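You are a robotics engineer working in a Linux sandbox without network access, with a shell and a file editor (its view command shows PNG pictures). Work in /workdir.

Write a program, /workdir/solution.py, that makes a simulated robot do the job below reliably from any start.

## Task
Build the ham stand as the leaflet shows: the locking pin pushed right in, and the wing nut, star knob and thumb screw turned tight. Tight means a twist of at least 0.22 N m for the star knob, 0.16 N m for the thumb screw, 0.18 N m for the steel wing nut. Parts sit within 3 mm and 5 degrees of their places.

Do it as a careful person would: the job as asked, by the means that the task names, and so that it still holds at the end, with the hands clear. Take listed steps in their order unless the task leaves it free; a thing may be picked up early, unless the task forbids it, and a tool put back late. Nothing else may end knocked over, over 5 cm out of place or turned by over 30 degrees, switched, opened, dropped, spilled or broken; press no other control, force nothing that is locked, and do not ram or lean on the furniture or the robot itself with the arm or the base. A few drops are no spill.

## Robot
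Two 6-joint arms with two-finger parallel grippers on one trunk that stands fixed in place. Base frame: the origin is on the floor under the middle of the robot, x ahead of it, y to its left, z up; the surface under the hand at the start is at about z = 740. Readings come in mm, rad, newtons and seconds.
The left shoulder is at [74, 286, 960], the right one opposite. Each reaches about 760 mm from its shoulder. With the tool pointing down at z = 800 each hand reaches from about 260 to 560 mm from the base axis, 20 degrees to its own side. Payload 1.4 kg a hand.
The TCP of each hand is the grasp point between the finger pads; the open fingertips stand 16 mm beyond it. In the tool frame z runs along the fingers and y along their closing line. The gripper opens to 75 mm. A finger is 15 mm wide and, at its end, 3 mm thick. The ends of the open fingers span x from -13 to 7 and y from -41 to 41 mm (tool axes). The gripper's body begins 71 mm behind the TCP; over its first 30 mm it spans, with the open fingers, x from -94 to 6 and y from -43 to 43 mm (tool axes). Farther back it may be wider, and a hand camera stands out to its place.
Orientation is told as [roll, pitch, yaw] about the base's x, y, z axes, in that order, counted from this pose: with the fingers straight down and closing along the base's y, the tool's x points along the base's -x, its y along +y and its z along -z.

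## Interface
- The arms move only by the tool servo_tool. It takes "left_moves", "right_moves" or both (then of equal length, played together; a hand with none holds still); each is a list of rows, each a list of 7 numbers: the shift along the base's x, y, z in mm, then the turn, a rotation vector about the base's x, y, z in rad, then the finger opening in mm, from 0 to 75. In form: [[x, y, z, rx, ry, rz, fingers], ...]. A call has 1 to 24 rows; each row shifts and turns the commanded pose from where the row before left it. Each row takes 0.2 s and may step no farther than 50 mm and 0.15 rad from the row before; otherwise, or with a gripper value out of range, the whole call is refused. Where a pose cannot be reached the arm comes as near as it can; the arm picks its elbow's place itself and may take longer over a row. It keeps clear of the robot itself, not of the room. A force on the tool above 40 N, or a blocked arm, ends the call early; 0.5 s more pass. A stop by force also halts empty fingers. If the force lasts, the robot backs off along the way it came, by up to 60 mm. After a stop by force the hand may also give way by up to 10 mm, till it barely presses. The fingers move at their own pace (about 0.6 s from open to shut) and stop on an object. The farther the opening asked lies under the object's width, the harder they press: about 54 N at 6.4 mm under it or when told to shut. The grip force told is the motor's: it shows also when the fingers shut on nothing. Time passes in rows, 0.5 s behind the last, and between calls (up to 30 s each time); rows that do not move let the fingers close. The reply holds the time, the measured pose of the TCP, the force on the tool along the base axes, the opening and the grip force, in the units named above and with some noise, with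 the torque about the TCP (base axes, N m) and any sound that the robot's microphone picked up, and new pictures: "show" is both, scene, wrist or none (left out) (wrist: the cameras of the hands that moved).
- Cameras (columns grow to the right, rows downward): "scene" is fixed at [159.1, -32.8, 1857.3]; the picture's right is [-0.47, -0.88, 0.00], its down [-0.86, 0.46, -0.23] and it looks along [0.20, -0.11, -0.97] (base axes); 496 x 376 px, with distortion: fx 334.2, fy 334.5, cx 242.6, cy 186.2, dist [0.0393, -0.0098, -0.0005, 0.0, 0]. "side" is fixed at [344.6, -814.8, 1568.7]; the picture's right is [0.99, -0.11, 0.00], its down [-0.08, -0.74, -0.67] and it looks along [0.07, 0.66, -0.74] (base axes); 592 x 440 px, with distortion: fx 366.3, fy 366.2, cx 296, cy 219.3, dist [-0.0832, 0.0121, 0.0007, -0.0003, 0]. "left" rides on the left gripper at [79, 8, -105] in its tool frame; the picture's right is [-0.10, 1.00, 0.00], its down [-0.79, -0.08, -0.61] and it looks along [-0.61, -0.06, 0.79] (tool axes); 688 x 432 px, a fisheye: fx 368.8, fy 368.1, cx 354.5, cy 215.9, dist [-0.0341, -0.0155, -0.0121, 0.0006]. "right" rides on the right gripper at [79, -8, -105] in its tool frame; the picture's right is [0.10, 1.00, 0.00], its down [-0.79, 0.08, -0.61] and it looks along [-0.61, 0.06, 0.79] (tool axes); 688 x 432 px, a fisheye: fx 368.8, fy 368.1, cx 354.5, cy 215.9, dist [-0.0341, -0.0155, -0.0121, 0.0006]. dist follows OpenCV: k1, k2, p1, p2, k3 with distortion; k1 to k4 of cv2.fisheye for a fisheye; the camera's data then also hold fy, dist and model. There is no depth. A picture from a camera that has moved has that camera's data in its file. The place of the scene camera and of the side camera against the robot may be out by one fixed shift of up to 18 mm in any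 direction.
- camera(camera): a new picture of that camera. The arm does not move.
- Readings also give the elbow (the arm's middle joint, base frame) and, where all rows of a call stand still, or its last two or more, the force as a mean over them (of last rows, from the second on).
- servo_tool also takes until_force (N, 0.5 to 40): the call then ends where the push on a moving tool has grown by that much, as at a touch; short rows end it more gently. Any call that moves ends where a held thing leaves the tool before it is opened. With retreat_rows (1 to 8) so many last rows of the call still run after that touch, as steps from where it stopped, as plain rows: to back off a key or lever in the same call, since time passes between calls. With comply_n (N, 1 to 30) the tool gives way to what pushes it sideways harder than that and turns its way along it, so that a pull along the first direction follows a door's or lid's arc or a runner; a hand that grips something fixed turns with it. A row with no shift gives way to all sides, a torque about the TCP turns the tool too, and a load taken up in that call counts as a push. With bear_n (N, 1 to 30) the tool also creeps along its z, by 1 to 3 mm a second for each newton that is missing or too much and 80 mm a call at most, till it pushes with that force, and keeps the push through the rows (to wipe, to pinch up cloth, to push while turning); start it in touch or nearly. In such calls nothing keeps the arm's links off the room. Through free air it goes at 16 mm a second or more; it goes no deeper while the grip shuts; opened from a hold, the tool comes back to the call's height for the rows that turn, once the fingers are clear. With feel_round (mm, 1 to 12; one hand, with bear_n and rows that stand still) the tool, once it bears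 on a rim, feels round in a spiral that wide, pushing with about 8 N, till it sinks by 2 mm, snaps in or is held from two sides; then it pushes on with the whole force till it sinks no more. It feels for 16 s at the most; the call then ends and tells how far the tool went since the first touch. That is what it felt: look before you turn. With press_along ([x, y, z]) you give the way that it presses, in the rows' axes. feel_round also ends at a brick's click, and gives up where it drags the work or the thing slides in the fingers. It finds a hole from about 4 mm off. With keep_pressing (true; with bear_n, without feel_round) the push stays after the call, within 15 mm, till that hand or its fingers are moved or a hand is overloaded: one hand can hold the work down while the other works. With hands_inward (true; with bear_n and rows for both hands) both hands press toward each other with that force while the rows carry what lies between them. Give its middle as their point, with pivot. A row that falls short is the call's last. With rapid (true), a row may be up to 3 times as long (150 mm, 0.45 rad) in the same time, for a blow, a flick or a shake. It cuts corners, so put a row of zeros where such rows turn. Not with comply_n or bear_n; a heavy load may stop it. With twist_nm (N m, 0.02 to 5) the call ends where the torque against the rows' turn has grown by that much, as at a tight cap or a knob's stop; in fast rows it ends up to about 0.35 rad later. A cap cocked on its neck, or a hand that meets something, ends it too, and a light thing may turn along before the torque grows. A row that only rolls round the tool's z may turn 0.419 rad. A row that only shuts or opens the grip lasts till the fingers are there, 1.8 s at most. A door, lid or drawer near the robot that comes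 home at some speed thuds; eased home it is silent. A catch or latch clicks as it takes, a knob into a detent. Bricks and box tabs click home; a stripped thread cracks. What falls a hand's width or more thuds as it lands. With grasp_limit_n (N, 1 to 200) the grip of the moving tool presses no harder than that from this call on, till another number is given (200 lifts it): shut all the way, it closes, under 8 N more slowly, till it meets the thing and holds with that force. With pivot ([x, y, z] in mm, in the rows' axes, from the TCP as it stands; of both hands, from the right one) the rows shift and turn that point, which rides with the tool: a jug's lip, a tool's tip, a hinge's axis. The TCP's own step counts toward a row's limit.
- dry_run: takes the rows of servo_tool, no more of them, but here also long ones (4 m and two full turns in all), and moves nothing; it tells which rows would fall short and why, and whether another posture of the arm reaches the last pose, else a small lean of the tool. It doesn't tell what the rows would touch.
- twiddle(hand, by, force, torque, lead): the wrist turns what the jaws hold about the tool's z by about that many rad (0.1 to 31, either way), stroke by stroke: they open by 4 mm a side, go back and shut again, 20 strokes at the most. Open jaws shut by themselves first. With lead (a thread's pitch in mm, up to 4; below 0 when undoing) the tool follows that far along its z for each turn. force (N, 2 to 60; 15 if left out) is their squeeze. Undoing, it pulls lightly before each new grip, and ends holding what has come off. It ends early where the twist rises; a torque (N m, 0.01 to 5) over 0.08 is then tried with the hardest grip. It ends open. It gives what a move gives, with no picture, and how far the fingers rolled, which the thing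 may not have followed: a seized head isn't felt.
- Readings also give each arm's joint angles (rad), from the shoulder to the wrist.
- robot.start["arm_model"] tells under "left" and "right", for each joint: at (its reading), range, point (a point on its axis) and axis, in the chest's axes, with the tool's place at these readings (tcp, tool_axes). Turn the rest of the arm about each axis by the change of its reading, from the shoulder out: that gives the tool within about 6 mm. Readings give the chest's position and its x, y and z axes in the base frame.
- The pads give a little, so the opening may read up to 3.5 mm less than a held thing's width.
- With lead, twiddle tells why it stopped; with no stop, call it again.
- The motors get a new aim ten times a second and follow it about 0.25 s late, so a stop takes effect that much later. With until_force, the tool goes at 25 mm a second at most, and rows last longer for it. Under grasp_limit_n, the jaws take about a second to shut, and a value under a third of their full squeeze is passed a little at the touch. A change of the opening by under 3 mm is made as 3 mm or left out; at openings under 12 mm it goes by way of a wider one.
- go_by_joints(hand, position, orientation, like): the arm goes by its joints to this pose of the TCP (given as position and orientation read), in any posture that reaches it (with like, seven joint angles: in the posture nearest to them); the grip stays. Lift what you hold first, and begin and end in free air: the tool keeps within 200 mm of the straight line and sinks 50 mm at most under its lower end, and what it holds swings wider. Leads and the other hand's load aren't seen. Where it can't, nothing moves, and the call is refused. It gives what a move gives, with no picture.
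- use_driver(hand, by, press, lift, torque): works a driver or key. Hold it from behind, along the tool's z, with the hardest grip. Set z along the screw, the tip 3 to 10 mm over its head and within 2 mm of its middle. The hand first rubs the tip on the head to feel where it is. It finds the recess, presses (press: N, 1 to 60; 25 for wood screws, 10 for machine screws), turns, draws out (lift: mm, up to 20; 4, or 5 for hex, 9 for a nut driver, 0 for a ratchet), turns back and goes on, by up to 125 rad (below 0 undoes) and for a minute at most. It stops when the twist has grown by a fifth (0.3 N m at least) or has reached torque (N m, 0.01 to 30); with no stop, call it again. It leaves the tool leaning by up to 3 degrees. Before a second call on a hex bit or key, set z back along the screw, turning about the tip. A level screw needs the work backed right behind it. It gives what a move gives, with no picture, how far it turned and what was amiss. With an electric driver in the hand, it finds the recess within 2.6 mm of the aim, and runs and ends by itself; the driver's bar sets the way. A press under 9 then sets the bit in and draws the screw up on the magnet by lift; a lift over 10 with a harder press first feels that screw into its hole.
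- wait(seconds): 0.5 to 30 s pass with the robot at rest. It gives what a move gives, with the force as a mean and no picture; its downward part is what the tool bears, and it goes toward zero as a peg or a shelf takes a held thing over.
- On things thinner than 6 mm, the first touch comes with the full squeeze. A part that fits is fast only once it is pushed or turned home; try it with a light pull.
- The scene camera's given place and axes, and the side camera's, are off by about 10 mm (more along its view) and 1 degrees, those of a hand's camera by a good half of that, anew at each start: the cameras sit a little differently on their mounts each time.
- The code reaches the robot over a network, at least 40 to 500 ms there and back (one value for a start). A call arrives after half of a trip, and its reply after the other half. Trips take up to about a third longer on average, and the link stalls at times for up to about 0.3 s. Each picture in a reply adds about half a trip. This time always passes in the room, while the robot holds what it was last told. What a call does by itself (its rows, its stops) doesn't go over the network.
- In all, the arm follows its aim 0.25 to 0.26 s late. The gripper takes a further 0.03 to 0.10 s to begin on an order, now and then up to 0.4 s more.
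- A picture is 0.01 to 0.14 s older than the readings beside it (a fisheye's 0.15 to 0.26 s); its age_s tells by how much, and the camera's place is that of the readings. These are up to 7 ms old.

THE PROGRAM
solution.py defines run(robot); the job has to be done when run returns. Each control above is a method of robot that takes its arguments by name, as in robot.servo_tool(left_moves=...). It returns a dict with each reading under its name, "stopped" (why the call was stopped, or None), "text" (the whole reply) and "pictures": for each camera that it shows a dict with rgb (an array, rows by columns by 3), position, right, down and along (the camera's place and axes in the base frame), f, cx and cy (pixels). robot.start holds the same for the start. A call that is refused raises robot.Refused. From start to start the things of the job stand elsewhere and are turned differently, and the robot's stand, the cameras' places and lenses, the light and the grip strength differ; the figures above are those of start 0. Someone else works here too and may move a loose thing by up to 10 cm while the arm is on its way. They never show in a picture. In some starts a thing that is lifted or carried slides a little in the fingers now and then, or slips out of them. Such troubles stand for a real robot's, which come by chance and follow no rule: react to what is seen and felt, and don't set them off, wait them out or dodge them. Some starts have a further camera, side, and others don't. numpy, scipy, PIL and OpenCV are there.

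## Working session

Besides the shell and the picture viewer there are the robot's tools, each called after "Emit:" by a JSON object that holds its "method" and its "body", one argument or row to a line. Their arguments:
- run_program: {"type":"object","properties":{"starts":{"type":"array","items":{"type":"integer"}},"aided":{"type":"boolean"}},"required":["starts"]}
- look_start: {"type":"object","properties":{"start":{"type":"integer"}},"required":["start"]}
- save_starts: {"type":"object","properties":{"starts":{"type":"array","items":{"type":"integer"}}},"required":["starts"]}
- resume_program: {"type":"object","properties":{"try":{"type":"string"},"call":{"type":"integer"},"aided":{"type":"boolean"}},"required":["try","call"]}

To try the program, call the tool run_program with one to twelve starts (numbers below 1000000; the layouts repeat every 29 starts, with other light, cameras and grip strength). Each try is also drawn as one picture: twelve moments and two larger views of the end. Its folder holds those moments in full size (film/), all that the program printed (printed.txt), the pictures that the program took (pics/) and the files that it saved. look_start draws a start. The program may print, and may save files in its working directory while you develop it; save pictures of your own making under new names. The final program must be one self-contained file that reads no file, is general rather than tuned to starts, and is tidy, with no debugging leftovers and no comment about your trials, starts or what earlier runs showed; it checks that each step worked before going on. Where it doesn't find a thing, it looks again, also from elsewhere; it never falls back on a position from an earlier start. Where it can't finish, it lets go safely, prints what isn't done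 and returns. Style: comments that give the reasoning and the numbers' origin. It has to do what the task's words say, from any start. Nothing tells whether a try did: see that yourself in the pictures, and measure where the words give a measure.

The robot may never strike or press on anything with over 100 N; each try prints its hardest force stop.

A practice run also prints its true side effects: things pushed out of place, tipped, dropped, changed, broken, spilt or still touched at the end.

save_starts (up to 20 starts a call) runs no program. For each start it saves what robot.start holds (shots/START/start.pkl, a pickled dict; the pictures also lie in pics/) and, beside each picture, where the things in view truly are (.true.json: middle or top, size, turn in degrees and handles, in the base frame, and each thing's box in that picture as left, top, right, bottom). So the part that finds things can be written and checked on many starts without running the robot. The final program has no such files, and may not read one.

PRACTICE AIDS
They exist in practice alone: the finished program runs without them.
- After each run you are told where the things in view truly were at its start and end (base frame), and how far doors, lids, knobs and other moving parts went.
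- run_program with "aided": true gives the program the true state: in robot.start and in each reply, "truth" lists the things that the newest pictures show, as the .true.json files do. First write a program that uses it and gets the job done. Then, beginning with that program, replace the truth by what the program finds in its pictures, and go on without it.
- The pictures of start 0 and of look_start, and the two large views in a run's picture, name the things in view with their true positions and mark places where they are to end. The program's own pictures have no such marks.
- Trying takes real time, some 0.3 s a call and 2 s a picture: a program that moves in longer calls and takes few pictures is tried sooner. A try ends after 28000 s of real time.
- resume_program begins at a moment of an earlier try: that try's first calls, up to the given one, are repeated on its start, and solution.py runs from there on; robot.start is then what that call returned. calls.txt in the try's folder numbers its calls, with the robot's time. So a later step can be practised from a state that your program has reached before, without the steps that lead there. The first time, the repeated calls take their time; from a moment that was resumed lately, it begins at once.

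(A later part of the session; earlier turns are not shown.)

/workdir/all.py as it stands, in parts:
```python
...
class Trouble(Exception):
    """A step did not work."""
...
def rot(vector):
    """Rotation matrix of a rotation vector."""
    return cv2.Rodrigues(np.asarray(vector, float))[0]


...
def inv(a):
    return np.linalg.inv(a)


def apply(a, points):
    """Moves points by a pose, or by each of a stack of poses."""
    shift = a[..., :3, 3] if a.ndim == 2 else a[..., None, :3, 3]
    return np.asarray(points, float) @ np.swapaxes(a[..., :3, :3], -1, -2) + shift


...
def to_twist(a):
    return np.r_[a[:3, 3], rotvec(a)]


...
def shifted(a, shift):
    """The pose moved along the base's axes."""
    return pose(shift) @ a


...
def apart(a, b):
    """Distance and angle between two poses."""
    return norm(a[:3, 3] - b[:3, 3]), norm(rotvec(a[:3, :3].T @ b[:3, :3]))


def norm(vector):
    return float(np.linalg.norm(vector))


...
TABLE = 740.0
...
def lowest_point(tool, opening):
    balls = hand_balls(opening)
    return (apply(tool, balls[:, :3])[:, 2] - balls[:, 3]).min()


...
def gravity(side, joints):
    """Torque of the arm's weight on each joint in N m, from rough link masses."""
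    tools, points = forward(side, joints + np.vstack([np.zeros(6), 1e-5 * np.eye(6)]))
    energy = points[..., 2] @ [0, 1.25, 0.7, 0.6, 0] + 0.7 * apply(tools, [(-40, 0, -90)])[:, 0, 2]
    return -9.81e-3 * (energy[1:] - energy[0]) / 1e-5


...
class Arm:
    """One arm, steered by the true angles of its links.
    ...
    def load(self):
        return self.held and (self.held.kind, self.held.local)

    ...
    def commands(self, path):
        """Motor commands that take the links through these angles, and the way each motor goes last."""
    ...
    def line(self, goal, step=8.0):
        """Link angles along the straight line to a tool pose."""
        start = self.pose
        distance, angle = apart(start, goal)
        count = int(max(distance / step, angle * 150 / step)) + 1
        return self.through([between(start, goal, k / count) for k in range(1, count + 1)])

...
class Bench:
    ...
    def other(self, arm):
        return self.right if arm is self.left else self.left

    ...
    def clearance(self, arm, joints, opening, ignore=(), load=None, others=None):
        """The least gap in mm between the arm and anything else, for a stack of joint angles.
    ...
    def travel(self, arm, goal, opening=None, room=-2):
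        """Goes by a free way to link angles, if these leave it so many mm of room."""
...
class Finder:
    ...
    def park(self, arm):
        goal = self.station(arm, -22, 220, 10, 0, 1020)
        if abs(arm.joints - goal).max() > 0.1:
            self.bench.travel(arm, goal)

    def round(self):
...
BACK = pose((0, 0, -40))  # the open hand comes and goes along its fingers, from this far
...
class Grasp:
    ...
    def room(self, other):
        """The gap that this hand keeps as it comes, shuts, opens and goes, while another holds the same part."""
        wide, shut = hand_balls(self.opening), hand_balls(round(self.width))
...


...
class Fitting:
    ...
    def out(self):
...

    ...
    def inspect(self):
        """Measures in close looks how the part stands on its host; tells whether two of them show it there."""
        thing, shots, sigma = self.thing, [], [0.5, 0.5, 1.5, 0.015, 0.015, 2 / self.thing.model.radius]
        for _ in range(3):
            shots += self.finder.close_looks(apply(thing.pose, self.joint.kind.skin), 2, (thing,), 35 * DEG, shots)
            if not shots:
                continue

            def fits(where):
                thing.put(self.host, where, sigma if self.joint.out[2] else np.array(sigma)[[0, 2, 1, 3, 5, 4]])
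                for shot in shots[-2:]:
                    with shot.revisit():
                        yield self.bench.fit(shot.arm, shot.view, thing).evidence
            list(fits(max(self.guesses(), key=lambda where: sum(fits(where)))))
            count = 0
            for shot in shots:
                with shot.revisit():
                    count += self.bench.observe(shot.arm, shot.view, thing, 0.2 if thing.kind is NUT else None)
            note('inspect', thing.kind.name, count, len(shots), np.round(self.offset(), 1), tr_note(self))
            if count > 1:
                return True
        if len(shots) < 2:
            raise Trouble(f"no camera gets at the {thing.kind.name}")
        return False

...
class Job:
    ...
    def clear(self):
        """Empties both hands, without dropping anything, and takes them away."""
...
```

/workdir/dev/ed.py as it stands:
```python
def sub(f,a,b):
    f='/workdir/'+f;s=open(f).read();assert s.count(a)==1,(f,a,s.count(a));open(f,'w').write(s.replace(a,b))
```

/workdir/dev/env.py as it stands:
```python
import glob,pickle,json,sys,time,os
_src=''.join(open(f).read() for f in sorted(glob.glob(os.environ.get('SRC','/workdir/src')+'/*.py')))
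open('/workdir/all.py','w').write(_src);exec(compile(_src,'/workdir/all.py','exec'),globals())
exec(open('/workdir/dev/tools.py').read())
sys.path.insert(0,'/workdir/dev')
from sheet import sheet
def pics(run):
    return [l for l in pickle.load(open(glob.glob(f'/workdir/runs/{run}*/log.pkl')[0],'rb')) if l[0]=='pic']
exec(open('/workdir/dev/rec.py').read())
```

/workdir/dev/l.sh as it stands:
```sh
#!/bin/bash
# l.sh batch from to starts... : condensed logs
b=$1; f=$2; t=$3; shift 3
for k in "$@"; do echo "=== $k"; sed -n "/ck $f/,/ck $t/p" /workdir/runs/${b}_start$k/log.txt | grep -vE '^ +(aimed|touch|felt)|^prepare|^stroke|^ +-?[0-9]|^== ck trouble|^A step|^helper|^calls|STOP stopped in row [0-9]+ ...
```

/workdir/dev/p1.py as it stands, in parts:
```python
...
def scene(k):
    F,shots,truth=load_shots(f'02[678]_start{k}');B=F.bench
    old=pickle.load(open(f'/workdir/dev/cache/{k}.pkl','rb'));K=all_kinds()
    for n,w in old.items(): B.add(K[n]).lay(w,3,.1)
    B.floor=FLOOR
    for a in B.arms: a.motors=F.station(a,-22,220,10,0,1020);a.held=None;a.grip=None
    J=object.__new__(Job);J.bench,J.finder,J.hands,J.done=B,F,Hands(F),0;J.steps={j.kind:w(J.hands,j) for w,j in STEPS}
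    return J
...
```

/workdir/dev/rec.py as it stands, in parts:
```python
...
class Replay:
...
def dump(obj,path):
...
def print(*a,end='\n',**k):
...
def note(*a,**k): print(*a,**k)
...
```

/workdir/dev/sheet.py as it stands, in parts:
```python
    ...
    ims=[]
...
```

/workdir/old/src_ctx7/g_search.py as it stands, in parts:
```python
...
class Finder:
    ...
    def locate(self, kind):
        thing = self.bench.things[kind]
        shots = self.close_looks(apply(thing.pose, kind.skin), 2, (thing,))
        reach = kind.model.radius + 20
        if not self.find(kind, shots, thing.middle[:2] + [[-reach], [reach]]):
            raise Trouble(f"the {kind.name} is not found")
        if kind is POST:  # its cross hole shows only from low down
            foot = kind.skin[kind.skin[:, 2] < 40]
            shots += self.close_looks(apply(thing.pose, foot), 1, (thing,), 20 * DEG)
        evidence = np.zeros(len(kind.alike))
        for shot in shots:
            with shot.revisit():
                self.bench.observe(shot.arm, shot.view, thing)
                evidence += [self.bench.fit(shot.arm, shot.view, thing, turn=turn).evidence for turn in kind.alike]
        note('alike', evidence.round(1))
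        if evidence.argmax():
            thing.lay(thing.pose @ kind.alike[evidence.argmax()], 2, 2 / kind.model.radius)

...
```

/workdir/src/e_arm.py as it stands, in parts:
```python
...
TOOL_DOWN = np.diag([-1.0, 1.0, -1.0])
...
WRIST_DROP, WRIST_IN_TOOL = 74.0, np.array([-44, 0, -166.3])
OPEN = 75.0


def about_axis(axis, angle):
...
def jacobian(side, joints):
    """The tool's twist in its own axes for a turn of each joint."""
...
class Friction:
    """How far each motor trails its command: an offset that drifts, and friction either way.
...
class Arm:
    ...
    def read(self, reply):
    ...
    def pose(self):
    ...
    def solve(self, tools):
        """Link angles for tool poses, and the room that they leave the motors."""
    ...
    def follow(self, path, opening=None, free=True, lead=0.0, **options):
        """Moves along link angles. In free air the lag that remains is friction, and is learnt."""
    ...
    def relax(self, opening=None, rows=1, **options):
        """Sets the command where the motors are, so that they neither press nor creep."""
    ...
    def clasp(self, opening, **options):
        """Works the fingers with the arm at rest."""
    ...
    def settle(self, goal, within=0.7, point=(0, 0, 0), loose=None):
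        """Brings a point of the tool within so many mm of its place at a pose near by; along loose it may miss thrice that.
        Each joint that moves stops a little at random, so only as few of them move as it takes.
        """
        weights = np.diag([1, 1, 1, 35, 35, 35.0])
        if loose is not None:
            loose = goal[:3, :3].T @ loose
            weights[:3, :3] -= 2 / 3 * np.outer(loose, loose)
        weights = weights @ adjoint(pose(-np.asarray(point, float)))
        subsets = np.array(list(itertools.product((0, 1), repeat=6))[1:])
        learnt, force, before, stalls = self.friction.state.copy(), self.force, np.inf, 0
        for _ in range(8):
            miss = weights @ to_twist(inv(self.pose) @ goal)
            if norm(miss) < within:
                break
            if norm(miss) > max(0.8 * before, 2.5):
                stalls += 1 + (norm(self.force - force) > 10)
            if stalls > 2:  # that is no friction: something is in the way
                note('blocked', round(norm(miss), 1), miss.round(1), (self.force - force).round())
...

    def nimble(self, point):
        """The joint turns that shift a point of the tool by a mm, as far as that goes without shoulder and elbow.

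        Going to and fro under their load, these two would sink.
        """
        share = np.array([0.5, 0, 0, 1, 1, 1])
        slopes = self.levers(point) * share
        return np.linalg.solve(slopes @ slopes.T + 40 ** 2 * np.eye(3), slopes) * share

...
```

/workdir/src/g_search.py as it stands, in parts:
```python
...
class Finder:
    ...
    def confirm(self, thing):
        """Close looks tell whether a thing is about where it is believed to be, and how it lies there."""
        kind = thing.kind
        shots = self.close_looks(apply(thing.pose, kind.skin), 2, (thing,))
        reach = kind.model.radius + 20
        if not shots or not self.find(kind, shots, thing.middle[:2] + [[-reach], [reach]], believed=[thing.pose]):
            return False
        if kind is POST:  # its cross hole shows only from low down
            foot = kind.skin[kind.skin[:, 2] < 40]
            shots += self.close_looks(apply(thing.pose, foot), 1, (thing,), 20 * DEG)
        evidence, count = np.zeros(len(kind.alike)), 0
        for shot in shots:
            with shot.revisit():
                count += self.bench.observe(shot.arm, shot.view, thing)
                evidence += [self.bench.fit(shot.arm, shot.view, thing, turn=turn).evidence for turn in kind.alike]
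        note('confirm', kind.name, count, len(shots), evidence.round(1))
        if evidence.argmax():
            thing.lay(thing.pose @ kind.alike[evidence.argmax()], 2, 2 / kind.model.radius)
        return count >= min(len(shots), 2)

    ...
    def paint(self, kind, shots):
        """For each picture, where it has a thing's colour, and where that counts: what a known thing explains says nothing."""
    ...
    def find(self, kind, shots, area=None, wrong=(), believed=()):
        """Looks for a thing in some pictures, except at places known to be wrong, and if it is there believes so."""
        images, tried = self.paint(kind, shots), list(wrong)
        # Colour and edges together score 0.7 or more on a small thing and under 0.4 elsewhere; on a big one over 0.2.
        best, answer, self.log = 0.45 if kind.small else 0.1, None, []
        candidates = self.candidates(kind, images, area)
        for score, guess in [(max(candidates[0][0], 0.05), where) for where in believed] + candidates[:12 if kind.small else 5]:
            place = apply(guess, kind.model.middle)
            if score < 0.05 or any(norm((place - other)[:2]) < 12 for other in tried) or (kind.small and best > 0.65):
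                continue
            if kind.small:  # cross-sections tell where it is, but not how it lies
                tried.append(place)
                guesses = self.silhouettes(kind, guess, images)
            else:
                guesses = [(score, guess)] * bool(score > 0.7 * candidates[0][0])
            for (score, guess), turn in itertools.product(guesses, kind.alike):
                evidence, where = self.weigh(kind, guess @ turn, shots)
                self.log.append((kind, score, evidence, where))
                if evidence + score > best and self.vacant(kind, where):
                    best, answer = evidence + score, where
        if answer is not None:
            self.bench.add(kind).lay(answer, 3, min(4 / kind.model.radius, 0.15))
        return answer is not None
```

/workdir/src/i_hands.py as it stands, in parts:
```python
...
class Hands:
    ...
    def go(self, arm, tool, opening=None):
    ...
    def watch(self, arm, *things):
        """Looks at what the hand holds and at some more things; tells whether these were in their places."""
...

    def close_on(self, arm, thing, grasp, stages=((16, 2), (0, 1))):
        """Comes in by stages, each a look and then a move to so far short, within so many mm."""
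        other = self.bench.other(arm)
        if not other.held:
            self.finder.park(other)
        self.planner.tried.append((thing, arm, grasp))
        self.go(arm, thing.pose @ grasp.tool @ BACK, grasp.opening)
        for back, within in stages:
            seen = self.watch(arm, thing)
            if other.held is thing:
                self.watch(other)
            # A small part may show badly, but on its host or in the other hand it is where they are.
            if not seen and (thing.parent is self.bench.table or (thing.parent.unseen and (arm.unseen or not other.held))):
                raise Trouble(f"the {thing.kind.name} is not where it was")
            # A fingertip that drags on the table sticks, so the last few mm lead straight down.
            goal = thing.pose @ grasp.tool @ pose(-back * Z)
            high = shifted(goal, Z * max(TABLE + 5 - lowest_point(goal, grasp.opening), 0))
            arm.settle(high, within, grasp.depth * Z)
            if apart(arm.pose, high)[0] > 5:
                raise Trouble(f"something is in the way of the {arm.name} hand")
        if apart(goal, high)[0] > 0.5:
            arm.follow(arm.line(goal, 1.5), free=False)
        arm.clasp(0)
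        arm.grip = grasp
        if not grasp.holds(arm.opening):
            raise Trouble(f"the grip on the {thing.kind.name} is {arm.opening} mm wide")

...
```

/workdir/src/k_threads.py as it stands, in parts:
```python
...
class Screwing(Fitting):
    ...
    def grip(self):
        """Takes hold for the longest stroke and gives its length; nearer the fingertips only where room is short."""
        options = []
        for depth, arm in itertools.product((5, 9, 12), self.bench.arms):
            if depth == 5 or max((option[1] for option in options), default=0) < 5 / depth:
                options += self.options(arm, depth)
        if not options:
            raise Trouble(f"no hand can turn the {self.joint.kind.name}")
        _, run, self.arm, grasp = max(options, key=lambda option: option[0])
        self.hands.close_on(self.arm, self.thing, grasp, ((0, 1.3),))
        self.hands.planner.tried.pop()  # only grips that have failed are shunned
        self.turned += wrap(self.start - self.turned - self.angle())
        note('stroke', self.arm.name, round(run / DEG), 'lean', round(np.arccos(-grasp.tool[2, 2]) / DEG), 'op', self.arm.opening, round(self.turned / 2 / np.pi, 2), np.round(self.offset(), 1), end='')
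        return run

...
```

```bash
cd /workdir; export OMP_NUM_THREADS=1; cat > /tmp/e1.py <<'EOF'
import sys,re; sys.path.insert(0,'/workdir/dev')
from ed import sub
s=open('src/e_arm.py').read()
a=s.index('        learnt, force, before, stalls'); b=s.index('    def nimble')
s=s[:a]+'''        learnt, force, stalls, shy = self.friction.state.copy(), self.force, 0, np.zeros(6)
        for _ in range(8):
            start, miss = self.joints, weights @ to_twist(inv(self.pose) @ goal)
            slopes = weights @ jacobian(self.side, start)
            steps = np.linalg.pinv(slopes * subsets[:, None]) @ miss
            scatter = (slopes ** 2).sum(axis=0) * Friction.SCATTER ** 2
            left = ((steps @ slopes.T - miss) ** 2).sum(axis=1) + subsets @ scatter
            step = (steps * subsets)[left.argmin()]
            if norm(miss) < within or left.min() > 0.75 * miss @ miss:
                break
            if self.follow(np.linspace(start, start + step, int(norm(miss) / 8) + 2)[1:], lead=-np.sign(step) * shy):
                break
            # A joint that has overshot has less friction here than was thought.
            shy = (shy + SHY * np.sign(step) * (self.joints - start - step)).clip(0)
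            TRACE.append((start, step, self.joints - start, norm(miss), norm(weights @ to_twist(inv(self.pose) @ goal)), self.friction.state.copy(), self.force))
            if norm(miss) > 2.5 and norm(slopes @ (self.joints - start)) < 0.3 * norm(miss):
                stalls += 1 + (norm(self.force - force) > 10)
            if stalls > 2:  # that is no friction: something is in the way
                note('blocked', miss.round(1), (self.force - force).round())
                self.friction.state = learnt
                self.relax()
                break

'''+s[b:]
s=s.replace('OPEN = 75.0\n','OPEN = 75.0\nSHY, TRACE = 0.5, []\n')
open('src/e_arm.py','w').write(s)
EOF
python /tmp/e1.py; cat dev/build.sh; cat > dev/fr.py <<'EOF'

@guarded
def run(robot):
    global SHY,JOB
    JOB=job=Job(robot);B=job.bench;B.floor=TABLE+185;rng=np.random.default_rng(int(robot.start['left_position'][0]*10));out=[]
    for arm in B.arms:
        job.finder.park(B.other(arm))
        for n in range(60):
            while True:
                T=pose((rng.uniform(260,520),arm.side*rng.uniform(-120,300),rng.uniform(990,1010)),rot(rng.normal(0,.3,3)*(1,1,0))@rot(rng.uniform(-2,2)*Z)@TOOL_DOWN)
                G=shifted(T@pose(40*Z),rng.normal(0,1.5,3));q,room=arm.solve(np.array([T,G]))
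                if room.min()>.1 and B.clearance(arm,q,20).min()>5: break
            try: B.travel(arm,q[0],20)
            except Trouble: continue
            for k,(goal,within) in enumerate([(G,1),(shifted(G,rng.normal(0,3,3)),.8)]):
                SHY=[0,.5,1][(n+k)%3];arm.relax(rows=2);TRACE.clear();arm.settle(goal,within,5*Z)
                out.append((arm.side,k,SHY,list(TRACE),norm(apply(goal,5*Z)-apply(arm.pose,5*Z))))
    pickle.dump(out,open('fr.pkl','wb'))
EOF
dev/build.sh dev/fr.py; python dev/fake.py short 13 | cut -c1-700
```

```text
#!/bin/bash
# build.sh main.py : dev build of solution.py
cd /workdir; cat src/*.py dev/tools.py dev/rec.py "$@" > solution.py; python -m py_compile solution.py
== 13 68s calls 122 strokes 3
  spiked rest 0.4 left w 3 direct; wing nut 7.6 left w 36 spot; wing nut 4.8 left w 35.4 spot; wing nut 0.4 left w 36 direct; TROUBLE choose < fetch < bring < fit < attempt < persist; A step has failed: no hand can take the upright.; TROUBLE choose < fetch < bring < fit < attempt < persist; A step has failed: no hand can take the upright.; TROUBLE choose < fetch < bring < fit < attempt < persist; A step has failed: no hand can take the upright.; GAVE UP Traceback (most recent call last):
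  File "/workdir/dev/fake.py", line 54, in one
    try: J.persist(J.prepare);J.build();out.append('DONE');J.leave()
                              ~~~~~~~^^
  File "/workdir/all.py", line 2770, in build
    self.persist(step.attempt)
    ~~~~~~~~~~~~^^^^^^^^^^^^^^
  File "/workdir/all.py", line 2744, in persist
    raise Trouble(f"{self.TRIES} attempts in a row have failed")
env.Trouble: 3 attempts in a row have failed
```

Emit:
{"method": "run_program", "body": {
  "starts": [100,108]
}}

```text
start 100: the program ran to its end; ended at 2009 s after 1210 calls; force stops 0; side effects: none; picture: runs/069_start100/film.png
truly, at the start (base frame, mm): stand board middle [483.0, -39.0, 772.0], turned -101.0 degrees; spiked rest middle [366.0, 333.0, 765.0], turned 14.0 degrees; upright middle [740.0, 240.0, 832.0], turned -100.0 degrees; locking pin middle [304.0, -95.0, 751.0], turned 5.0 degrees; wooden arm middle [466.0, -438.0, 750.0], turned -175.0 degrees; hoof ring middle [541.0, 321.0, 818.0], turned -93.0 degrees; steel wing nut middle [312.0, -11.0, 747.0], turned -110.0 degrees; star knob middle [422.0, -320.0, 751.0], turned -101.0 degrees; thumb screw middle [532.0, 200.0, 748.0], turned 82.0 degrees; pine holder middle [541.0, 326.0, 762.0], turned -93.0 degrees
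truly, at the end (base frame, mm): stand board middle [483.0, -39.0, 772.0], turned -101.0 degrees; spiked rest middle [366.0, 333.0, 765.0], turned 14.0 degrees; upright middle [740.0, 240.0, 832.0], turned -100.0 degrees; locking pin middle [304.0, -95.0, 751.0], turned 5.0 degrees; wooden arm middle [466.0, -438.0, 750.0], turned -175.0 degrees; hoof ring middle [541.0, 321.0, 818.0], turned -93.0 degrees; steel wing nut middle [312.0, -11.0, 747.0], turned -110.0 degrees; star knob middle [422.0, -320.0, 751.0], turned -101.0 degrees; thumb screw middle [532.0, 200.0, 748.0], turned 82.0 degrees; pine holder middle [541.0, 326.0, 762.0], turned -93.0 degrees

start 108: the program ran to its end; ended at 2274 s after 1252 calls; force stops 0; side effects: none; picture: runs/069_start108/film.png
truly, at the start (base frame, mm): stand board middle [484.0, -108.0, 772.0], turned -91.0 degrees; spiked rest middle [360.0, 304.0, 765.0], turned -125.0 degrees; upright middle [727.0, 254.0, 832.0], turned 91.0 degrees; locking pin middle [361.0, -422.0, 751.0], turned -48.0 degrees; wooden arm middle [584.0, -382.0, 750.0], turned -170.0 degrees; hoof ring middle [511.0, 284.0, 818.0], turned -91.0 degrees; steel wing nut middle [285.0, 145.0, 747.0], turned 86.0 degrees; star knob middle [435.0, -519.0, 751.0], turned 23.0 degrees; thumb screw middle [482.0, 145.0, 772.0], turned 26.0 degrees; pine holder middle [511.0, 289.0, 762.0], turned -91.0 degrees
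truly, at the end (base frame, mm): stand board middle [484.0, -108.0, 772.0], turned -91.0 degrees; spiked rest middle [360.0, 304.0, 765.0], turned -125.0 degrees; upright middle [727.0, 254.0, 832.0], turned 91.0 degrees; locking pin middle [361.0, -422.0, 751.0], turned -48.0 degrees; wooden arm middle [584.0, -382.0, 750.0], turned -170.0 degrees; hoof ring middle [511.0, 284.0, 818.0], turned -91.0 degrees; steel wing nut middle [285.0, 145.0, 747.0], turned 86.0 degrees; star knob middle [435.0, -519.0, 751.0], turned 23.0 degrees; thumb screw middle [482.0, 145.0, 772.0], turned 26.0 degrees; pine holder middle [511.0, 289.0, 762.0], turned -91.0 degrees; leaflet middle [778.0, -80.0, 873.0], turned -80.0 degrees
```

```bash
cd /workdir; export OMP_NUM_THREADS=1; cat > /tmp/t2.py <<'EOF'
import sys; sys.path.insert(0,'/workdir/dev')
from env import *
for k in (100,108):
    out=pickle.load(open(f'/workdir/runs/069_start{k}/fr.pkl','rb'))
    print(k,len(out))
    for kk in (0,1):
      for shy in (0,.5,1):
        o=[x for x in out if x[1]==kk and x[2]==shy]
        f=np.array([x[4] for x in o]);print('  stage',kk,'shy',shy,'n',len(o),'iters',np.mean([len(x[3]) for x in o]).round(1),'final',np.percentile(f,[50,80,95,100]).round(1),'first',np.percentile([x[3][0][4] for x in o if x[3]],[50,80,95,100]).round(1))
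    for side in (1,-1):
      for kk,name in((0,'first'),(1,'later')):
        T=[t for x in out if x[0]==side for i,t in enumerate(x[3]) if (x[1]==0 and i==0)==(kk==0)]
        S=np.array([t[1] for t in T]);M=np.array([t[2] for t in T])
        for j in range(6):
            a=abs(S[:,j])>3e-4;e=(np.sign(S[:,j])*(M[:,j]-S[:,j]))[a]*1e3;r=(M[:,j]-S[:,j])[a]*1e3;idle=M[~a,j]*1e3
            print(f'   side {side} {name} j{j} n {a.sum()} over {e.mean():.1f} bias {r.mean():.1f} sd {e.std():.1f} | idle n {len(idle)} mean {idle.mean() if len(idle) else 0:.1f} sd {idle.std() if len(idle) else 0:.1f}')
EOF
python /tmp/t2.py
```

```text
100 240
  stage 0 shy 0 n 40 iters 3.4 final [0.6 0.8 1.1 2.7] first [3.3 4.1 4.7 8.2]
  stage 0 shy 0.5 n 40 iters 3.9 final [0.7 0.9 1.2 2.4] first [3.5 5.2 6.2 6.6]
  stage 0 shy 1 n 40 iters 4.0 final [0.7 1.  1.9 4.3] first [3.7 4.9 5.8 7.3]
  stage 1 shy 0 n 40 iters 2.8 final [0.7 0.9 1.  2. ] first [1.4 2.4 4.5 6.9]
  stage 1 shy 0.5 n 40 iters 2.6 final [0.6 0.9 1.1 1.3] first [1.8 2.6 3.8 7.5]
  stage 1 shy 1 n 40 iters 3.1 final [0.6 0.9 1.  1.2] first [2.  2.5 3.4 4.5]
   side 1 first j0 n 45 over -0.2 bias 0.2 sd 2.8 | idle n 15 mean 0.1 sd 0.6
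   side 1 first j1 n 39 over -0.3 bias 0.2 sd 4.1 | idle n 21 mean 0.0 sd 1.0
   side 1 first j2 n 52 over -5.4 bias -5.4 sd 9.0 | idle n 8 mean 3.6 sd 2.5
   side 1 first j3 n 60 over -1.2 bias 1.2 sd 6.5 | idle n 0 mean 0.0 sd 0.0
   side 1 first j4 n 18 over 0.6 bias -1.6 sd 3.9 | idle n 42 mean 0.0 sd 0.4
   side 1 first j5 n 54 over 0.9 bias -0.0 sd 3.2 | idle n 6 mean 0.6 sd 0.7
   side 1 later j0 n 36 over -1.0 bias -0.1 sd 3.5 | idle n 281 mean -0.0 sd 0.2
   side 1 later j1 n 207 over -0.5 bias -0.1 sd 4.3 | idle n 110 mean 0.1 sd 0.9
   side 1 later j2 n 32 over -2.5 bias -2.6 sd 8.4 | idle n 285 mean 0.1 sd 2.5
   side 1 later j3 n 144 over -1.3 bias -0.5 sd 5.2 | idle n 173 mean -0.1 sd 1.4
   side 1 later j4 n 138 over -0.3 bias 0.4 sd 3.1 | idle n 179 mean -0.0 sd 0.5
   side 1 later j5 n 210 over -0.4 bias -0.3 sd 3.2 | idle n 107 mean -0.1 sd 0.5
   side -1 first j0 n 47 over -1.4 bias -0.2 sd 3.3 | idle n 13 mean -0.1 sd 0.2
   side -1 first j1 n 34 over -1.4 bias -1.1 sd 5.8 | idle n 26 mean -0.8 sd 2.2
   side -1 first j2 n 56 over -2.6 bias -2.6 sd 9.0 | idle n 4 mean -5.4 sd 1.7
   side -1 first j3 n 60 over -1.4 bias 1.4 sd 5.3 | idle n 0 mean 0.0 sd 0.0
   side -1 first j4 n 24 over 0.1 bias 0.4 sd 4.5 | idle n 36 mean -0.2 sd 1.5
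   side -1 first j5 n 56 over 1.1 bias -0.3 sd 4.3 | idle n 4 mean 0.0 sd 0.0
   side -1 later j0 n 20 over 0.3 bias -0.0 sd 3.6 | idle n 336 mean 0.0 sd 0.4
   side -1 later j1 n 248 over -1.5 bias 1.4 sd 4.9 | idle n 108 mean 0.0 sd 0.2
   side -1 later j2 n 28 over -1.7 bias 0.1 sd 5.3 | idle n 328 mean 0.2 sd 1.3
   side -1 later j3 n 138 over -0.3 bias -0.4 sd 4.7 | idle n 218 mean -0.2 sd 1.0
   side -1 later j4 n 144 over -0.5 bias 0.0 sd 3.6 | idle n 212 mean -0.0 sd 0.6
   side -1 later j5 n 225 over -0.8 bias -0.3 sd 3.2 | idle n 131 mean 0.1 sd 0.8
108 240
  stage 0 shy 0 n 40 iters 3.3 final [0.7 0.8 1.1 1.1] first [4.1 5.1 6.4 7.6]
  stage 0 shy 0.5 n 40 iters 4.0 final [0.6 0.9 1.  4.8] first [4.5 6.1 7.4 7.7]
  stage 0 shy 1 n 40 iters 3.8 final [0.8 1.  1.1 1.1] first [3.7 5.2 6.5 9.3]
  stage 1 shy 0 n 40 iters 2.6 final [0.6 1.  1.2 2.6] first [1.6 2.8 4.9 7. ]
  stage 1 shy 0.5 n 40 iters 3.2 final [0.6 0.9 1.  1.1] first [1.7 3.  4.5 6.6]
  stage 1 shy 1 n 40 iters 4.2 final [0.8 1.  2.1 3.8] first [1.9 3.4 5.8 8.5]
   side 1 first j0 n 44 over -0.8 bias -0.6 sd 3.2 | idle n 16 mean 0.0 sd 0.1
   side 1 first j1 n 42 over -3.0 bias -3.8 sd 5.6 | idle n 18 mean 2.1 sd 3.0
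   side 1 first j2 n 53 over -4.8 bias -4.8 sd 12.0 | idle n 7 mean 6.8 sd 4.0
   side 1 first j3 n 60 over -1.9 bias 1.9 sd 7.3 | idle n 0 mean 0.0 sd 0.0
   side 1 first j4 n 26 over 1.0 bias -0.6 sd 3.7 | idle n 34 mean 0.0 sd 0.6
   side 1 first j5 n 51 over 1.6 bias -1.2 sd 3.7 | idle n 9 mean 0.5 sd 1.1
   side 1 later j0 n 27 over -0.9 bias 0.7 sd 3.6 | idle n 340 mean 0.0 sd 0.2
   side 1 later j1 n 254 over -1.3 bias -0.8 sd 5.4 | idle n 113 mean 0.0 sd 0.5
   side 1 later j2 n 33 over -6.1 bias 4.8 sd 10.0 | idle n 334 mean 0.1 sd 3.3
   side 1 later j3 n 152 over -1.7 bias -0.4 sd 5.2 | idle n 215 mean -0.3 sd 1.5
   side 1 later j4 n 144 over -0.6 bias 0.4 sd 3.1 | idle n 223 mean -0.1 sd 0.4
   side 1 later j5 n 232 over -0.5 bias -0.1 sd 3.5 | idle n 135 mean 0.1 sd 0.7
   side -1 first j0 n 50 over 0.0 bias -0.2 sd 3.5 | idle n 10 mean 0.1 sd 0.1
   side -1 first j1 n 28 over 0.4 bias -0.2 sd 6.6 | idle n 32 mean -0.2 sd 0.3
   side -1 first j2 n 54 over -2.2 bias -2.2 sd 7.1 | idle n 6 mean 0.1 sd 1.0
   side -1 first j3 n 60 over -1.3 bias 1.3 sd 6.3 | idle n 0 mean 0.0 sd 0.0
   side -1 first j4 n 18 over 0.8 bias 0.7 sd 4.0 | idle n 42 mean -0.0 sd 0.4
   side -1 first j5 n 54 over 1.6 bias -0.1 sd 4.6 | idle n 6 mean 0.2 sd 0.5
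   side -1 later j0 n 36 over -1.3 bias 1.1 sd 2.6 | idle n 319 mean -0.0 sd 0.3
   side -1 later j1 n 243 over -0.8 bias 0.2 sd 4.5 | idle n 112 mean 0.1 sd 0.5
   side -1 later j2 n 35 over -1.7 bias 2.1 sd 8.7 | idle n 320 mean 0.1 sd 1.4
   side -1 later j3 n 138 over -0.4 bias -1.3 sd 5.3 | idle n 217 mean -0.3 sd 1.1
   side -1 later j4 n 145 over -0.2 bias -0.6 sd 3.5 | idle n 210 mean 0.0 sd 0.5
   side -1 later j5 n 204 over -0.4 bias 0.0 sd 3.5 | idle n 151 mean -0.0 sd 0.9
```

```bash
cd /workdir; export OMP_NUM_THREADS=1; cat > /tmp/t3.py <<'EOF'
import sys; sys.path.insert(0,'/workdir/dev')
import env
from env import *
exec(open('/workdir/dev/fr.py').read().replace('@guarded','').replace("pickle.dump(out,open('fr.pkl','wb'))",''),env.__dict__)
of=Arm.follow;L=[]
def follow(s,path,*a,**k):
    m0=s.motors.copy();c0=s.command.copy();cmds,way,aim=s.commands(path);st=s.friction.state.copy();F0=s.force
    r=of(s,path,*a,**k)
    L.append(dict(side=s.side,m0=m0,c0=c0,way=way,aim=aim,m=s.motors.copy(),c=s.command.copy(),g=gravity(s.side,s.motors),st=st,n=len(path),who=sys._getframe(1).f_code.co_name,cmds=np.array(cmds)))
    return r
Arm.follow=follow
D={}
for k in (100,108):
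    L=[];R=Replay(f'069_start{k}')
    try: env.run(R)
    except EndOfLog: pass
    D[k]=L;print(k,len(L),len(R.log))
pickle.dump(D,open('/tmp/fr_all.pkl','wb'))
EOF
python /tmp/t3.py; cat > /tmp/t4.py <<'EOF'
import pickle,numpy as np,cv2
D=pickle.load(open('/tmp/fr_all.pkl','rb'))
img=np.full((4*230,3*480,3),255,np.uint8)
for r,(k,side) in enumerate([(100,1),(100,-1),(108,1),(108,-1)]):
    L=[l for l in D[k] if l['side']==side]
    for c,j in enumerate((1,2,3)):
        cv2.line(img,(c*480,r*230+115),(c*480+470,r*230+115),(200,200,200))
        G=np.array([l['g'][j] for l in L]);lo,hi=G.min(),G.max()
        for l in L:
            d=l['m'][j]-l['m0'][j]
            if l['way'][j]==0 or abs(d)<.001: continue
            x=c*480+10+int(450*(l['g'][j]-lo)/(hi-lo));y=r*230+115-int((l['c'][j]-l['m'][j])*2200)
            col=((0,0,255) if l['way'][j]>0 else (255,0,0)) if l['who']=='travel' else ((0,160,255) if l['way'][j]>0 else (0,160,0))
            cv2.circle(img,(x,y),2,col,-1)
        cv2.putText(img,f'{k} {side} j{j} g {lo:.1f}..{hi:.1f}',(c*480,r*230+14),0,.5,(0,0,0))
cv2.imwrite('/workdir/v/a.png',img)
EOF
python /tmp/t4.py
```

```text
recover left [-0.     0.007 -0.026  0.008 -0.001 -0.002]
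blocked [ 2.   0.9  1.2 -0.3  0.1  0.2] [2. 2. 2.]
100 915 1211
blocked [-0.4 -1.5 -3.  -0.6 -0.1 -0.4] [ 2.  1. -0.]
recover right [ 0.002  0.013 -0.031  0.017  0.001  0.002]
108 964 1253
```

View /workdir/v/a.png

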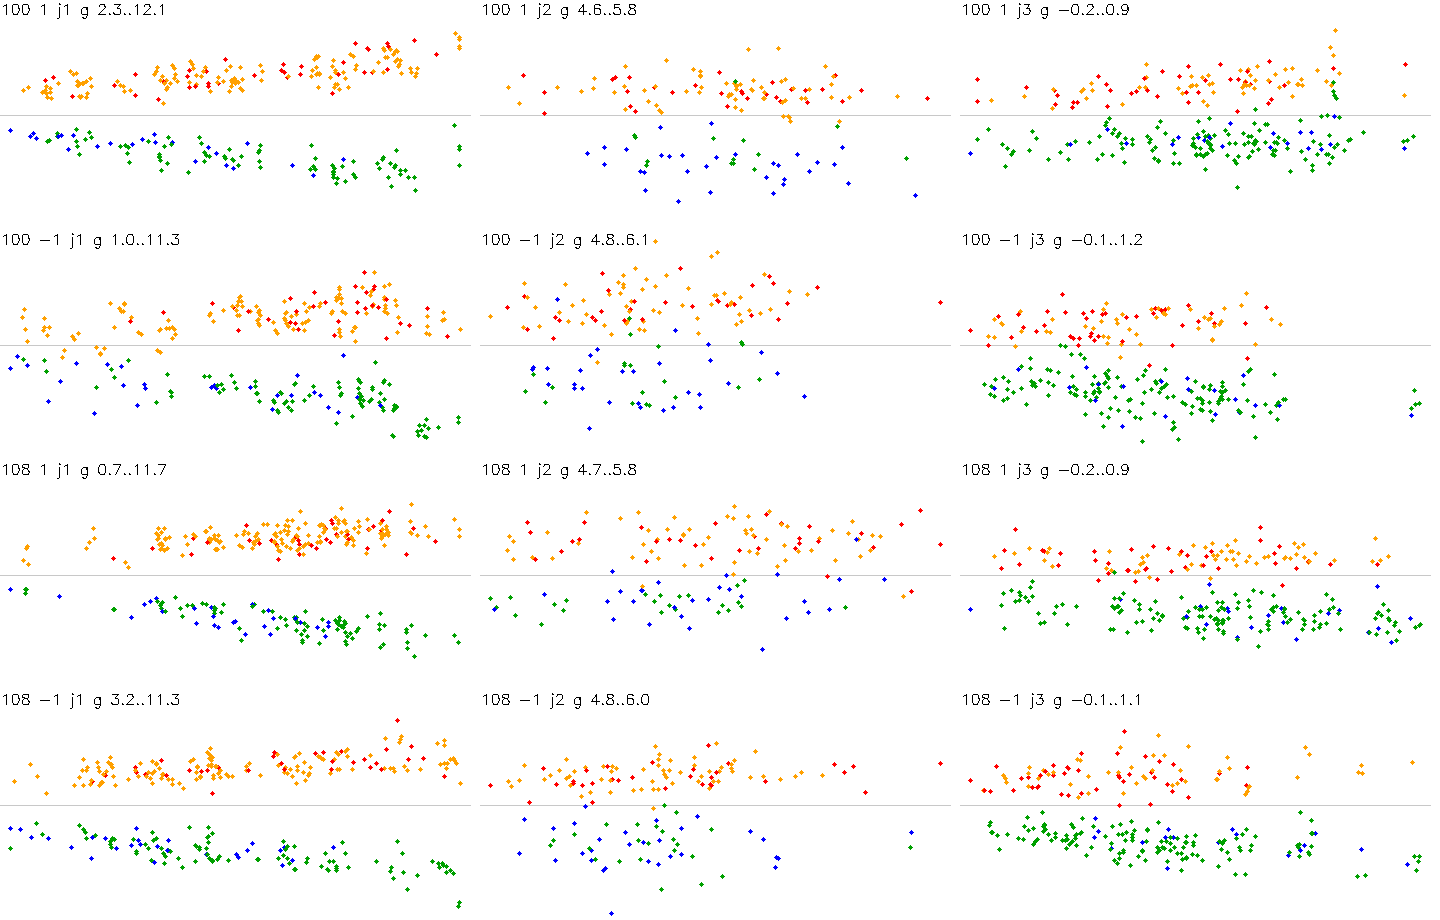

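```bash
cd /workdir; export OMP_NUM_THREADS=1; cat > /tmp/t4.py <<'EOF'
import pickle,numpy as np,cv2
D=pickle.load(open('/tmp/fr_all.pkl','rb'))
img=np.full((4*230,3*480,3),255,np.uint8)
j=2
for r,(k,side) in enumerate([(100,1),(100,-1),(108,1),(108,-1)]):
    L=[l for l in D[k] if l['side']==side and l['way'][j]!=0 and abs(l['m'][j]-l['m0'][j])>.002]
    y=np.array([l['c'][j]-l['m'][j] for l in L]);w=np.array([l['way'][j] for l in L])
    A=np.c_[np.ones(len(y)),w];res=y-A@np.linalg.lstsq(A,y,rcond=None)[0]
    for c,G in enumerate((np.arange(len(L))*1.,np.array([l['m'][j] for l in L]),np.array([l['m'][j]-l['m0'][j] for l in L]).clip(-.3,.3))):
        cv2.line(img,(c*480,r*230+115),(c*480+470,r*230+115),(200,200,200));lo,hi=G.min(),G.max()
        for l,g,e in zip(L,G,res):
            col=((0,0,255) if l['way'][j]>0 else (255,0,0)) if l['who']=='travel' else ((0,160,255) if l['way'][j]>0 else (0,160,0))
            cv2.circle(img,(c*480+10+int(450*(g-lo)/(hi-lo)),r*230+115-int(e*4000)),2,col,-1)
        cv2.putText(img,f'{k} {side} {lo:.1f}..{hi:.1f} sd {res.std()*1e3:.1f}',(c*480,r*230+14),0,.5,(0,0,0))
cv2.imwrite('/workdir/v/a.png',img)
EOF
python /tmp/t4.py
```

```text
(no output)
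```

View /workdir/v/a.png

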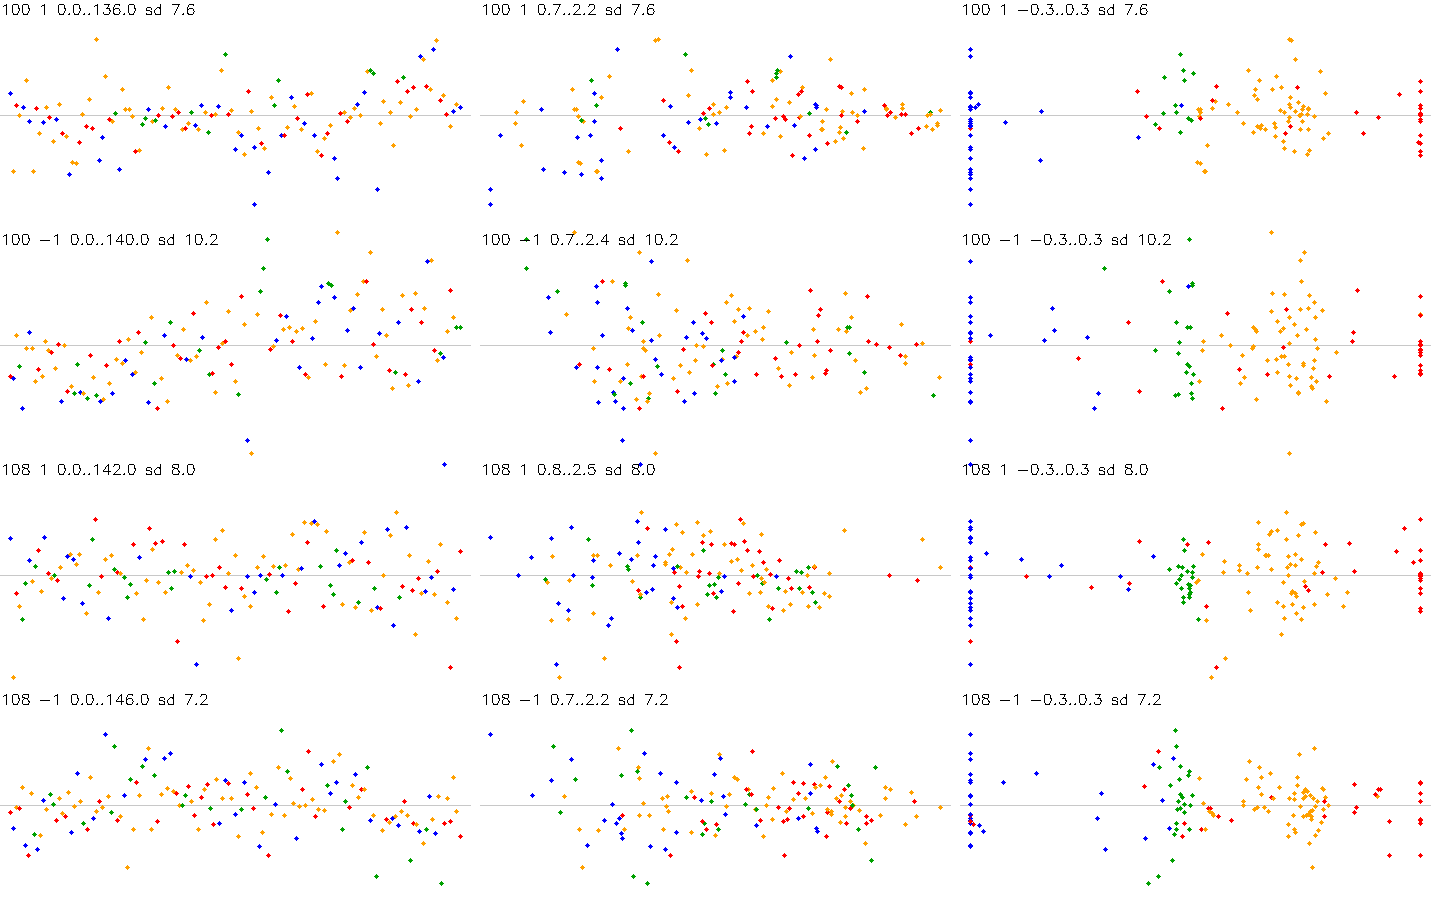

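```bash
cd /workdir; export OMP_NUM_THREADS=1; cat > /tmp/e1.py <<'EOF'
import sys,re; sys.path.insert(0,'/workdir/dev')
from ed import sub
s=open('src/e_arm.py').read()
a=s.index('        learnt, force, stalls, shy'); b=s.index('    def nimble')
s=s[:a]+'''        learnt, force, stalls = self.friction.state.copy(), self.force, 0
        for _ in range(8):
            start, miss = self.joints, weights @ to_twist(inv(self.pose) @ goal)
            slopes = weights @ jacobian(self.side, start)
            steps = np.linalg.pinv(slopes * subsets[:, None]) @ miss
            scatter = (slopes ** 2).sum(axis=0) * Friction.SCATTER ** 2
            left = ((steps @ slopes.T - miss) ** 2).sum(axis=1) + subsets @ scatter
            path = np.linspace(start, start + steps[left.argmin()], int(norm(miss) / 8) + 2)[1:]
            if norm(miss) < within or left.min() > 0.75 * miss @ miss or self.follow(path):
                break
            if norm(miss) > 3 and norm(slopes @ (self.joints - start)) < 0.3 * norm(miss):
                stalls += 1 + (norm(self.force - force) > 10)
            if stalls > 2:  # that is no friction: something is in the way
                note('blocked', miss.round(1), (self.force - force).round())
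                self.friction.state = learnt
                self.relax()
                break

'''+s[b:]
s=s.replace('SHY, TRACE = 0.5, []\n','')
open('src/e_arm.py','w').write(s)
s=open('src/i_hands.py').read()
a=s.index('    def close_on'); b=s.index('        arm.clasp(0)\n')
s=s[:a]+'''    def reach_in(self, arm, goal, within, point):
        """Brings the open hand to a pose. If a finger lands on something, it lifts off, lines up and comes again."""
        # A fingertip that drags on the table sticks, so the last few mm lead straight down.
        rise = max(TABLE + 5 - lowest_point(goal, round(arm.opening)), 0)
        high = shifted(goal, rise * Z)
        for _ in range(3):
            arm.settle(high, within, point)
            short = apart(arm.pose, high)[0]
            if short < 4.5:
                return rise and arm.follow(arm.line(goal, 1.5), free=False)
            arm.follow(arm.line(arm.pose @ pose(-8 * Z), 2), free=False)
            arm.settle(high @ pose(-(short + 6) * Z), 1.5, point)
        raise Trouble(f"something is in the way of the {arm.name} hand")

    def close_on(self, arm, thing, grasp, looks=2):
        """Comes in by two stages, with a look before so many of them. The first also shows the joints' friction on this way."""
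        other = self.bench.other(arm)
        if not other.held:
            self.finder.park(other)
        self.planner.tried.append((thing, arm, grasp))
        self.go(arm, thing.pose @ grasp.tool @ BACK, grasp.opening)
        for stage in range(2):
            seen = stage >= looks or self.watch(arm, thing)
            if other.held is thing:
                self.watch(other)
            # A small part may show badly, but on its host or in the other hand it is where they are.
            if not seen and (thing.parent is self.bench.table or (thing.parent.unseen and (arm.unseen or not other.held))):
                raise Trouble(f"the {thing.kind.name} is not where it was")
            goal = thing.pose @ grasp.tool
            if stage:
                self.reach_in(arm, goal, 1 if looks > 1 else 1.3, grasp.depth * Z)
            else:
                short = goal @ pose(-16 * Z)
                arm.settle(shifted(short, Z * max(TABLE + 5 - lowest_point(short, grasp.opening), 0)), 2 if looks > 1 else 4)
'''+s[b:]
open('src/i_hands.py','w').write(s)
sub('src/k_threads.py','grasp, ((0, 1.3),))','grasp, looks=1)')
sub('src/g_search.py','''        images, tried = self.paint(kind, shots), list(wrong)
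''','''        if not shots:
            return False
        images, tried = self.paint(kind, shots), list(wrong)
''')
sub('src/g_search.py','''if not shots or not self.find(kind''','''if not self.find(kind''')
EOF
python /tmp/e1.py; W=200 dev/l.sh 068 begin2 XX 109; python dev/notes.py 068_start109 634 665 | cut -c1-1200; python dev/y5.py 068_start109 634 664 | cut -c1-100
```

```text
=== 109
[634] t=1858  begin2 call 634
candidates:1777 < find:1876 < locate:1701 < bring:2288 < fit:2407 < attempt:2465 < persist:2737 < build:2767 < run:2959 < run:2939 error("OpenCV(4.12.0) :-1: error: (-5:Bad argument) in function 'blur
068_start109 
634 servo r 10 [-1.8  9.5 53.5] pos [422. -78. 824.] F [-1.  0. -2.] op 51.8 q   
635 servo r 24 [ -59.4 -246.7  120.9] pos [ 375. -319.  958.] F [3. 0. 2.] op 51.8 q   
636 servo r 17 [-104.7  -60.5   62.6] pos [ 268. -383. 1023.] F [ 3. -0.  1.] op 51.8 q   
637 servo l 21 [ -52.7 -344.4  -23.3] pos [207.  44. 999.] F [-2.  1. -1.] op 0.0 q   
638 servo l 2 [-1.4  1.3  2.4] pos [ 207.   44. 1000.] F [-1.  2. -2.] op 0.0 q  PIC 
639 servo l 12 [28.8 80.5  1.8] pos [ 236.  122. 1003.] F [ 1. -1.  2.] op 0.0 q   
640 servo l 2 [ 1.2 -0.8  0.2] pos [ 236.  122. 1003.] F [ 0.  0. -0.] op 0.0 q  PIC 
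641 servo l 13 [174.6  24.4  -7.6] pos [409. 143. 999.] F [-4.  2. -2.] op 0.0 q   
642 servo l 2 [-3.1 -3.9  4.8] pos [408. 142. 999.] F [ 1. -0.  1.] op 0.0 q  PIC 
643 servo l 24 [ -8.9 252.    3.5] pos [ 401.  391. 1001.] F [ 2. -0.  1.] op 0.0 q   
644 servo l 2 [ 2.  -4.  -2.6] pos [ 401.  390. 1001.] F [ 0. -1.  1.] op 0.0 q  PIC 
645 servo l 24 [-42.8 -84.5   7.3] pos [ 358.  311. 1000.] F [-0.  0. -1.] op 0.0 q   
646 servo l 6 [  1.7 -11.2   1.4] pos [ 360.  298. 1003.] F [-0.  0. -1.] op 0.0 q   
647 servo l 2 [-0.1  4.5 -8.8] pos [ 360.  300. 1002.] F [ 0. -0. -0.] op 0.0 q  PIC 
648 servo l 16 [36.7 97.4 -5.4] pos [396. 392. 999.] F [-3. -2. -1.] op 0.0 q   
649 servo l 2 [-0.5 -4.5  3.9] pos [397. 392. 999.] F [ 0. -1.  0.] op 0.0 q  PIC 
650 servo l 18 [-132.6   -9.9   19.3] pos [ 265.  382. 1020.] F [1. 0. 0.] op 0.0 q   
651 servo r 21 [-56.9 343.5 -21.1] pos [ 204.  -38. 1002.] F [-1. -1. -1.] op 0.0 q   
652 servo r 2 [-1.1 -1.6  2. ] pos [ 205.  -38. 1002.] F [0. 0. 1.] op 0.0 q  PIC 
653 servo r 12 [ 31.6 -83.2   0.1] pos [ 236. -120. 1003.] F [2. 3. 1.] op 0.0 q   
654 servo r 2 [1.  0.9 0.5] pos [ 236. -120. 1002.] F [0. 1. 0.] op 0.0 q  PIC 
655 servo r 13 [172.7 -22.4  -6. ] pos [ 407. -138. 1000.] F [-4. -1. -2.] op 0.0 q   
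656 servo r 2 [-3.2  4.   4.7] pos [ 406. -138. 1001.] F [1. 0. 2.] op 0.0 q  PIC 
657 servo r 24 [  -8.3 -256.2    2. ] pos [ 400. -391. 1001.] F [2. 0. 1.] op 0.0 q   
658 servo r 2 [ 2.2  4.  -2.1] pos [ 400. -389. 1001.] F [ 0.  0. -0.] op 0.0 q  PIC 
659 servo r 24 [-40.3  87.5   8.4] pos [ 359. -309. 1001.] F [-1.  0. -2.] op 0.0 q   
660 servo r 6 [ 2.  11.2  1.7] pos [ 362. -297. 1004.] F [ 0. -0. -2.] op 0.0 q   
661 servo r 2 [ 0.1 -4.5 -9.3] pos [ 362. -297. 1004.] F [-0.  0.  0.] op 0.0 q  PIC 
662 servo r 16 [ 39.8 -98.6  -5.4] pos [ 401. -391. 1000.] F [-3.  2. -1.] op 0.0 q   
663 servo r 2 [-0.5  4.6  3.6] pos [ 402. -390. 1000.] F [1. 1. 0.] op 0.0 q  PIC 
664 servo r 18 [-135.6   10.9   18.4] pos [ 266. -380. 1020.] F [2. 0. 2.] op 0.0 q   
```

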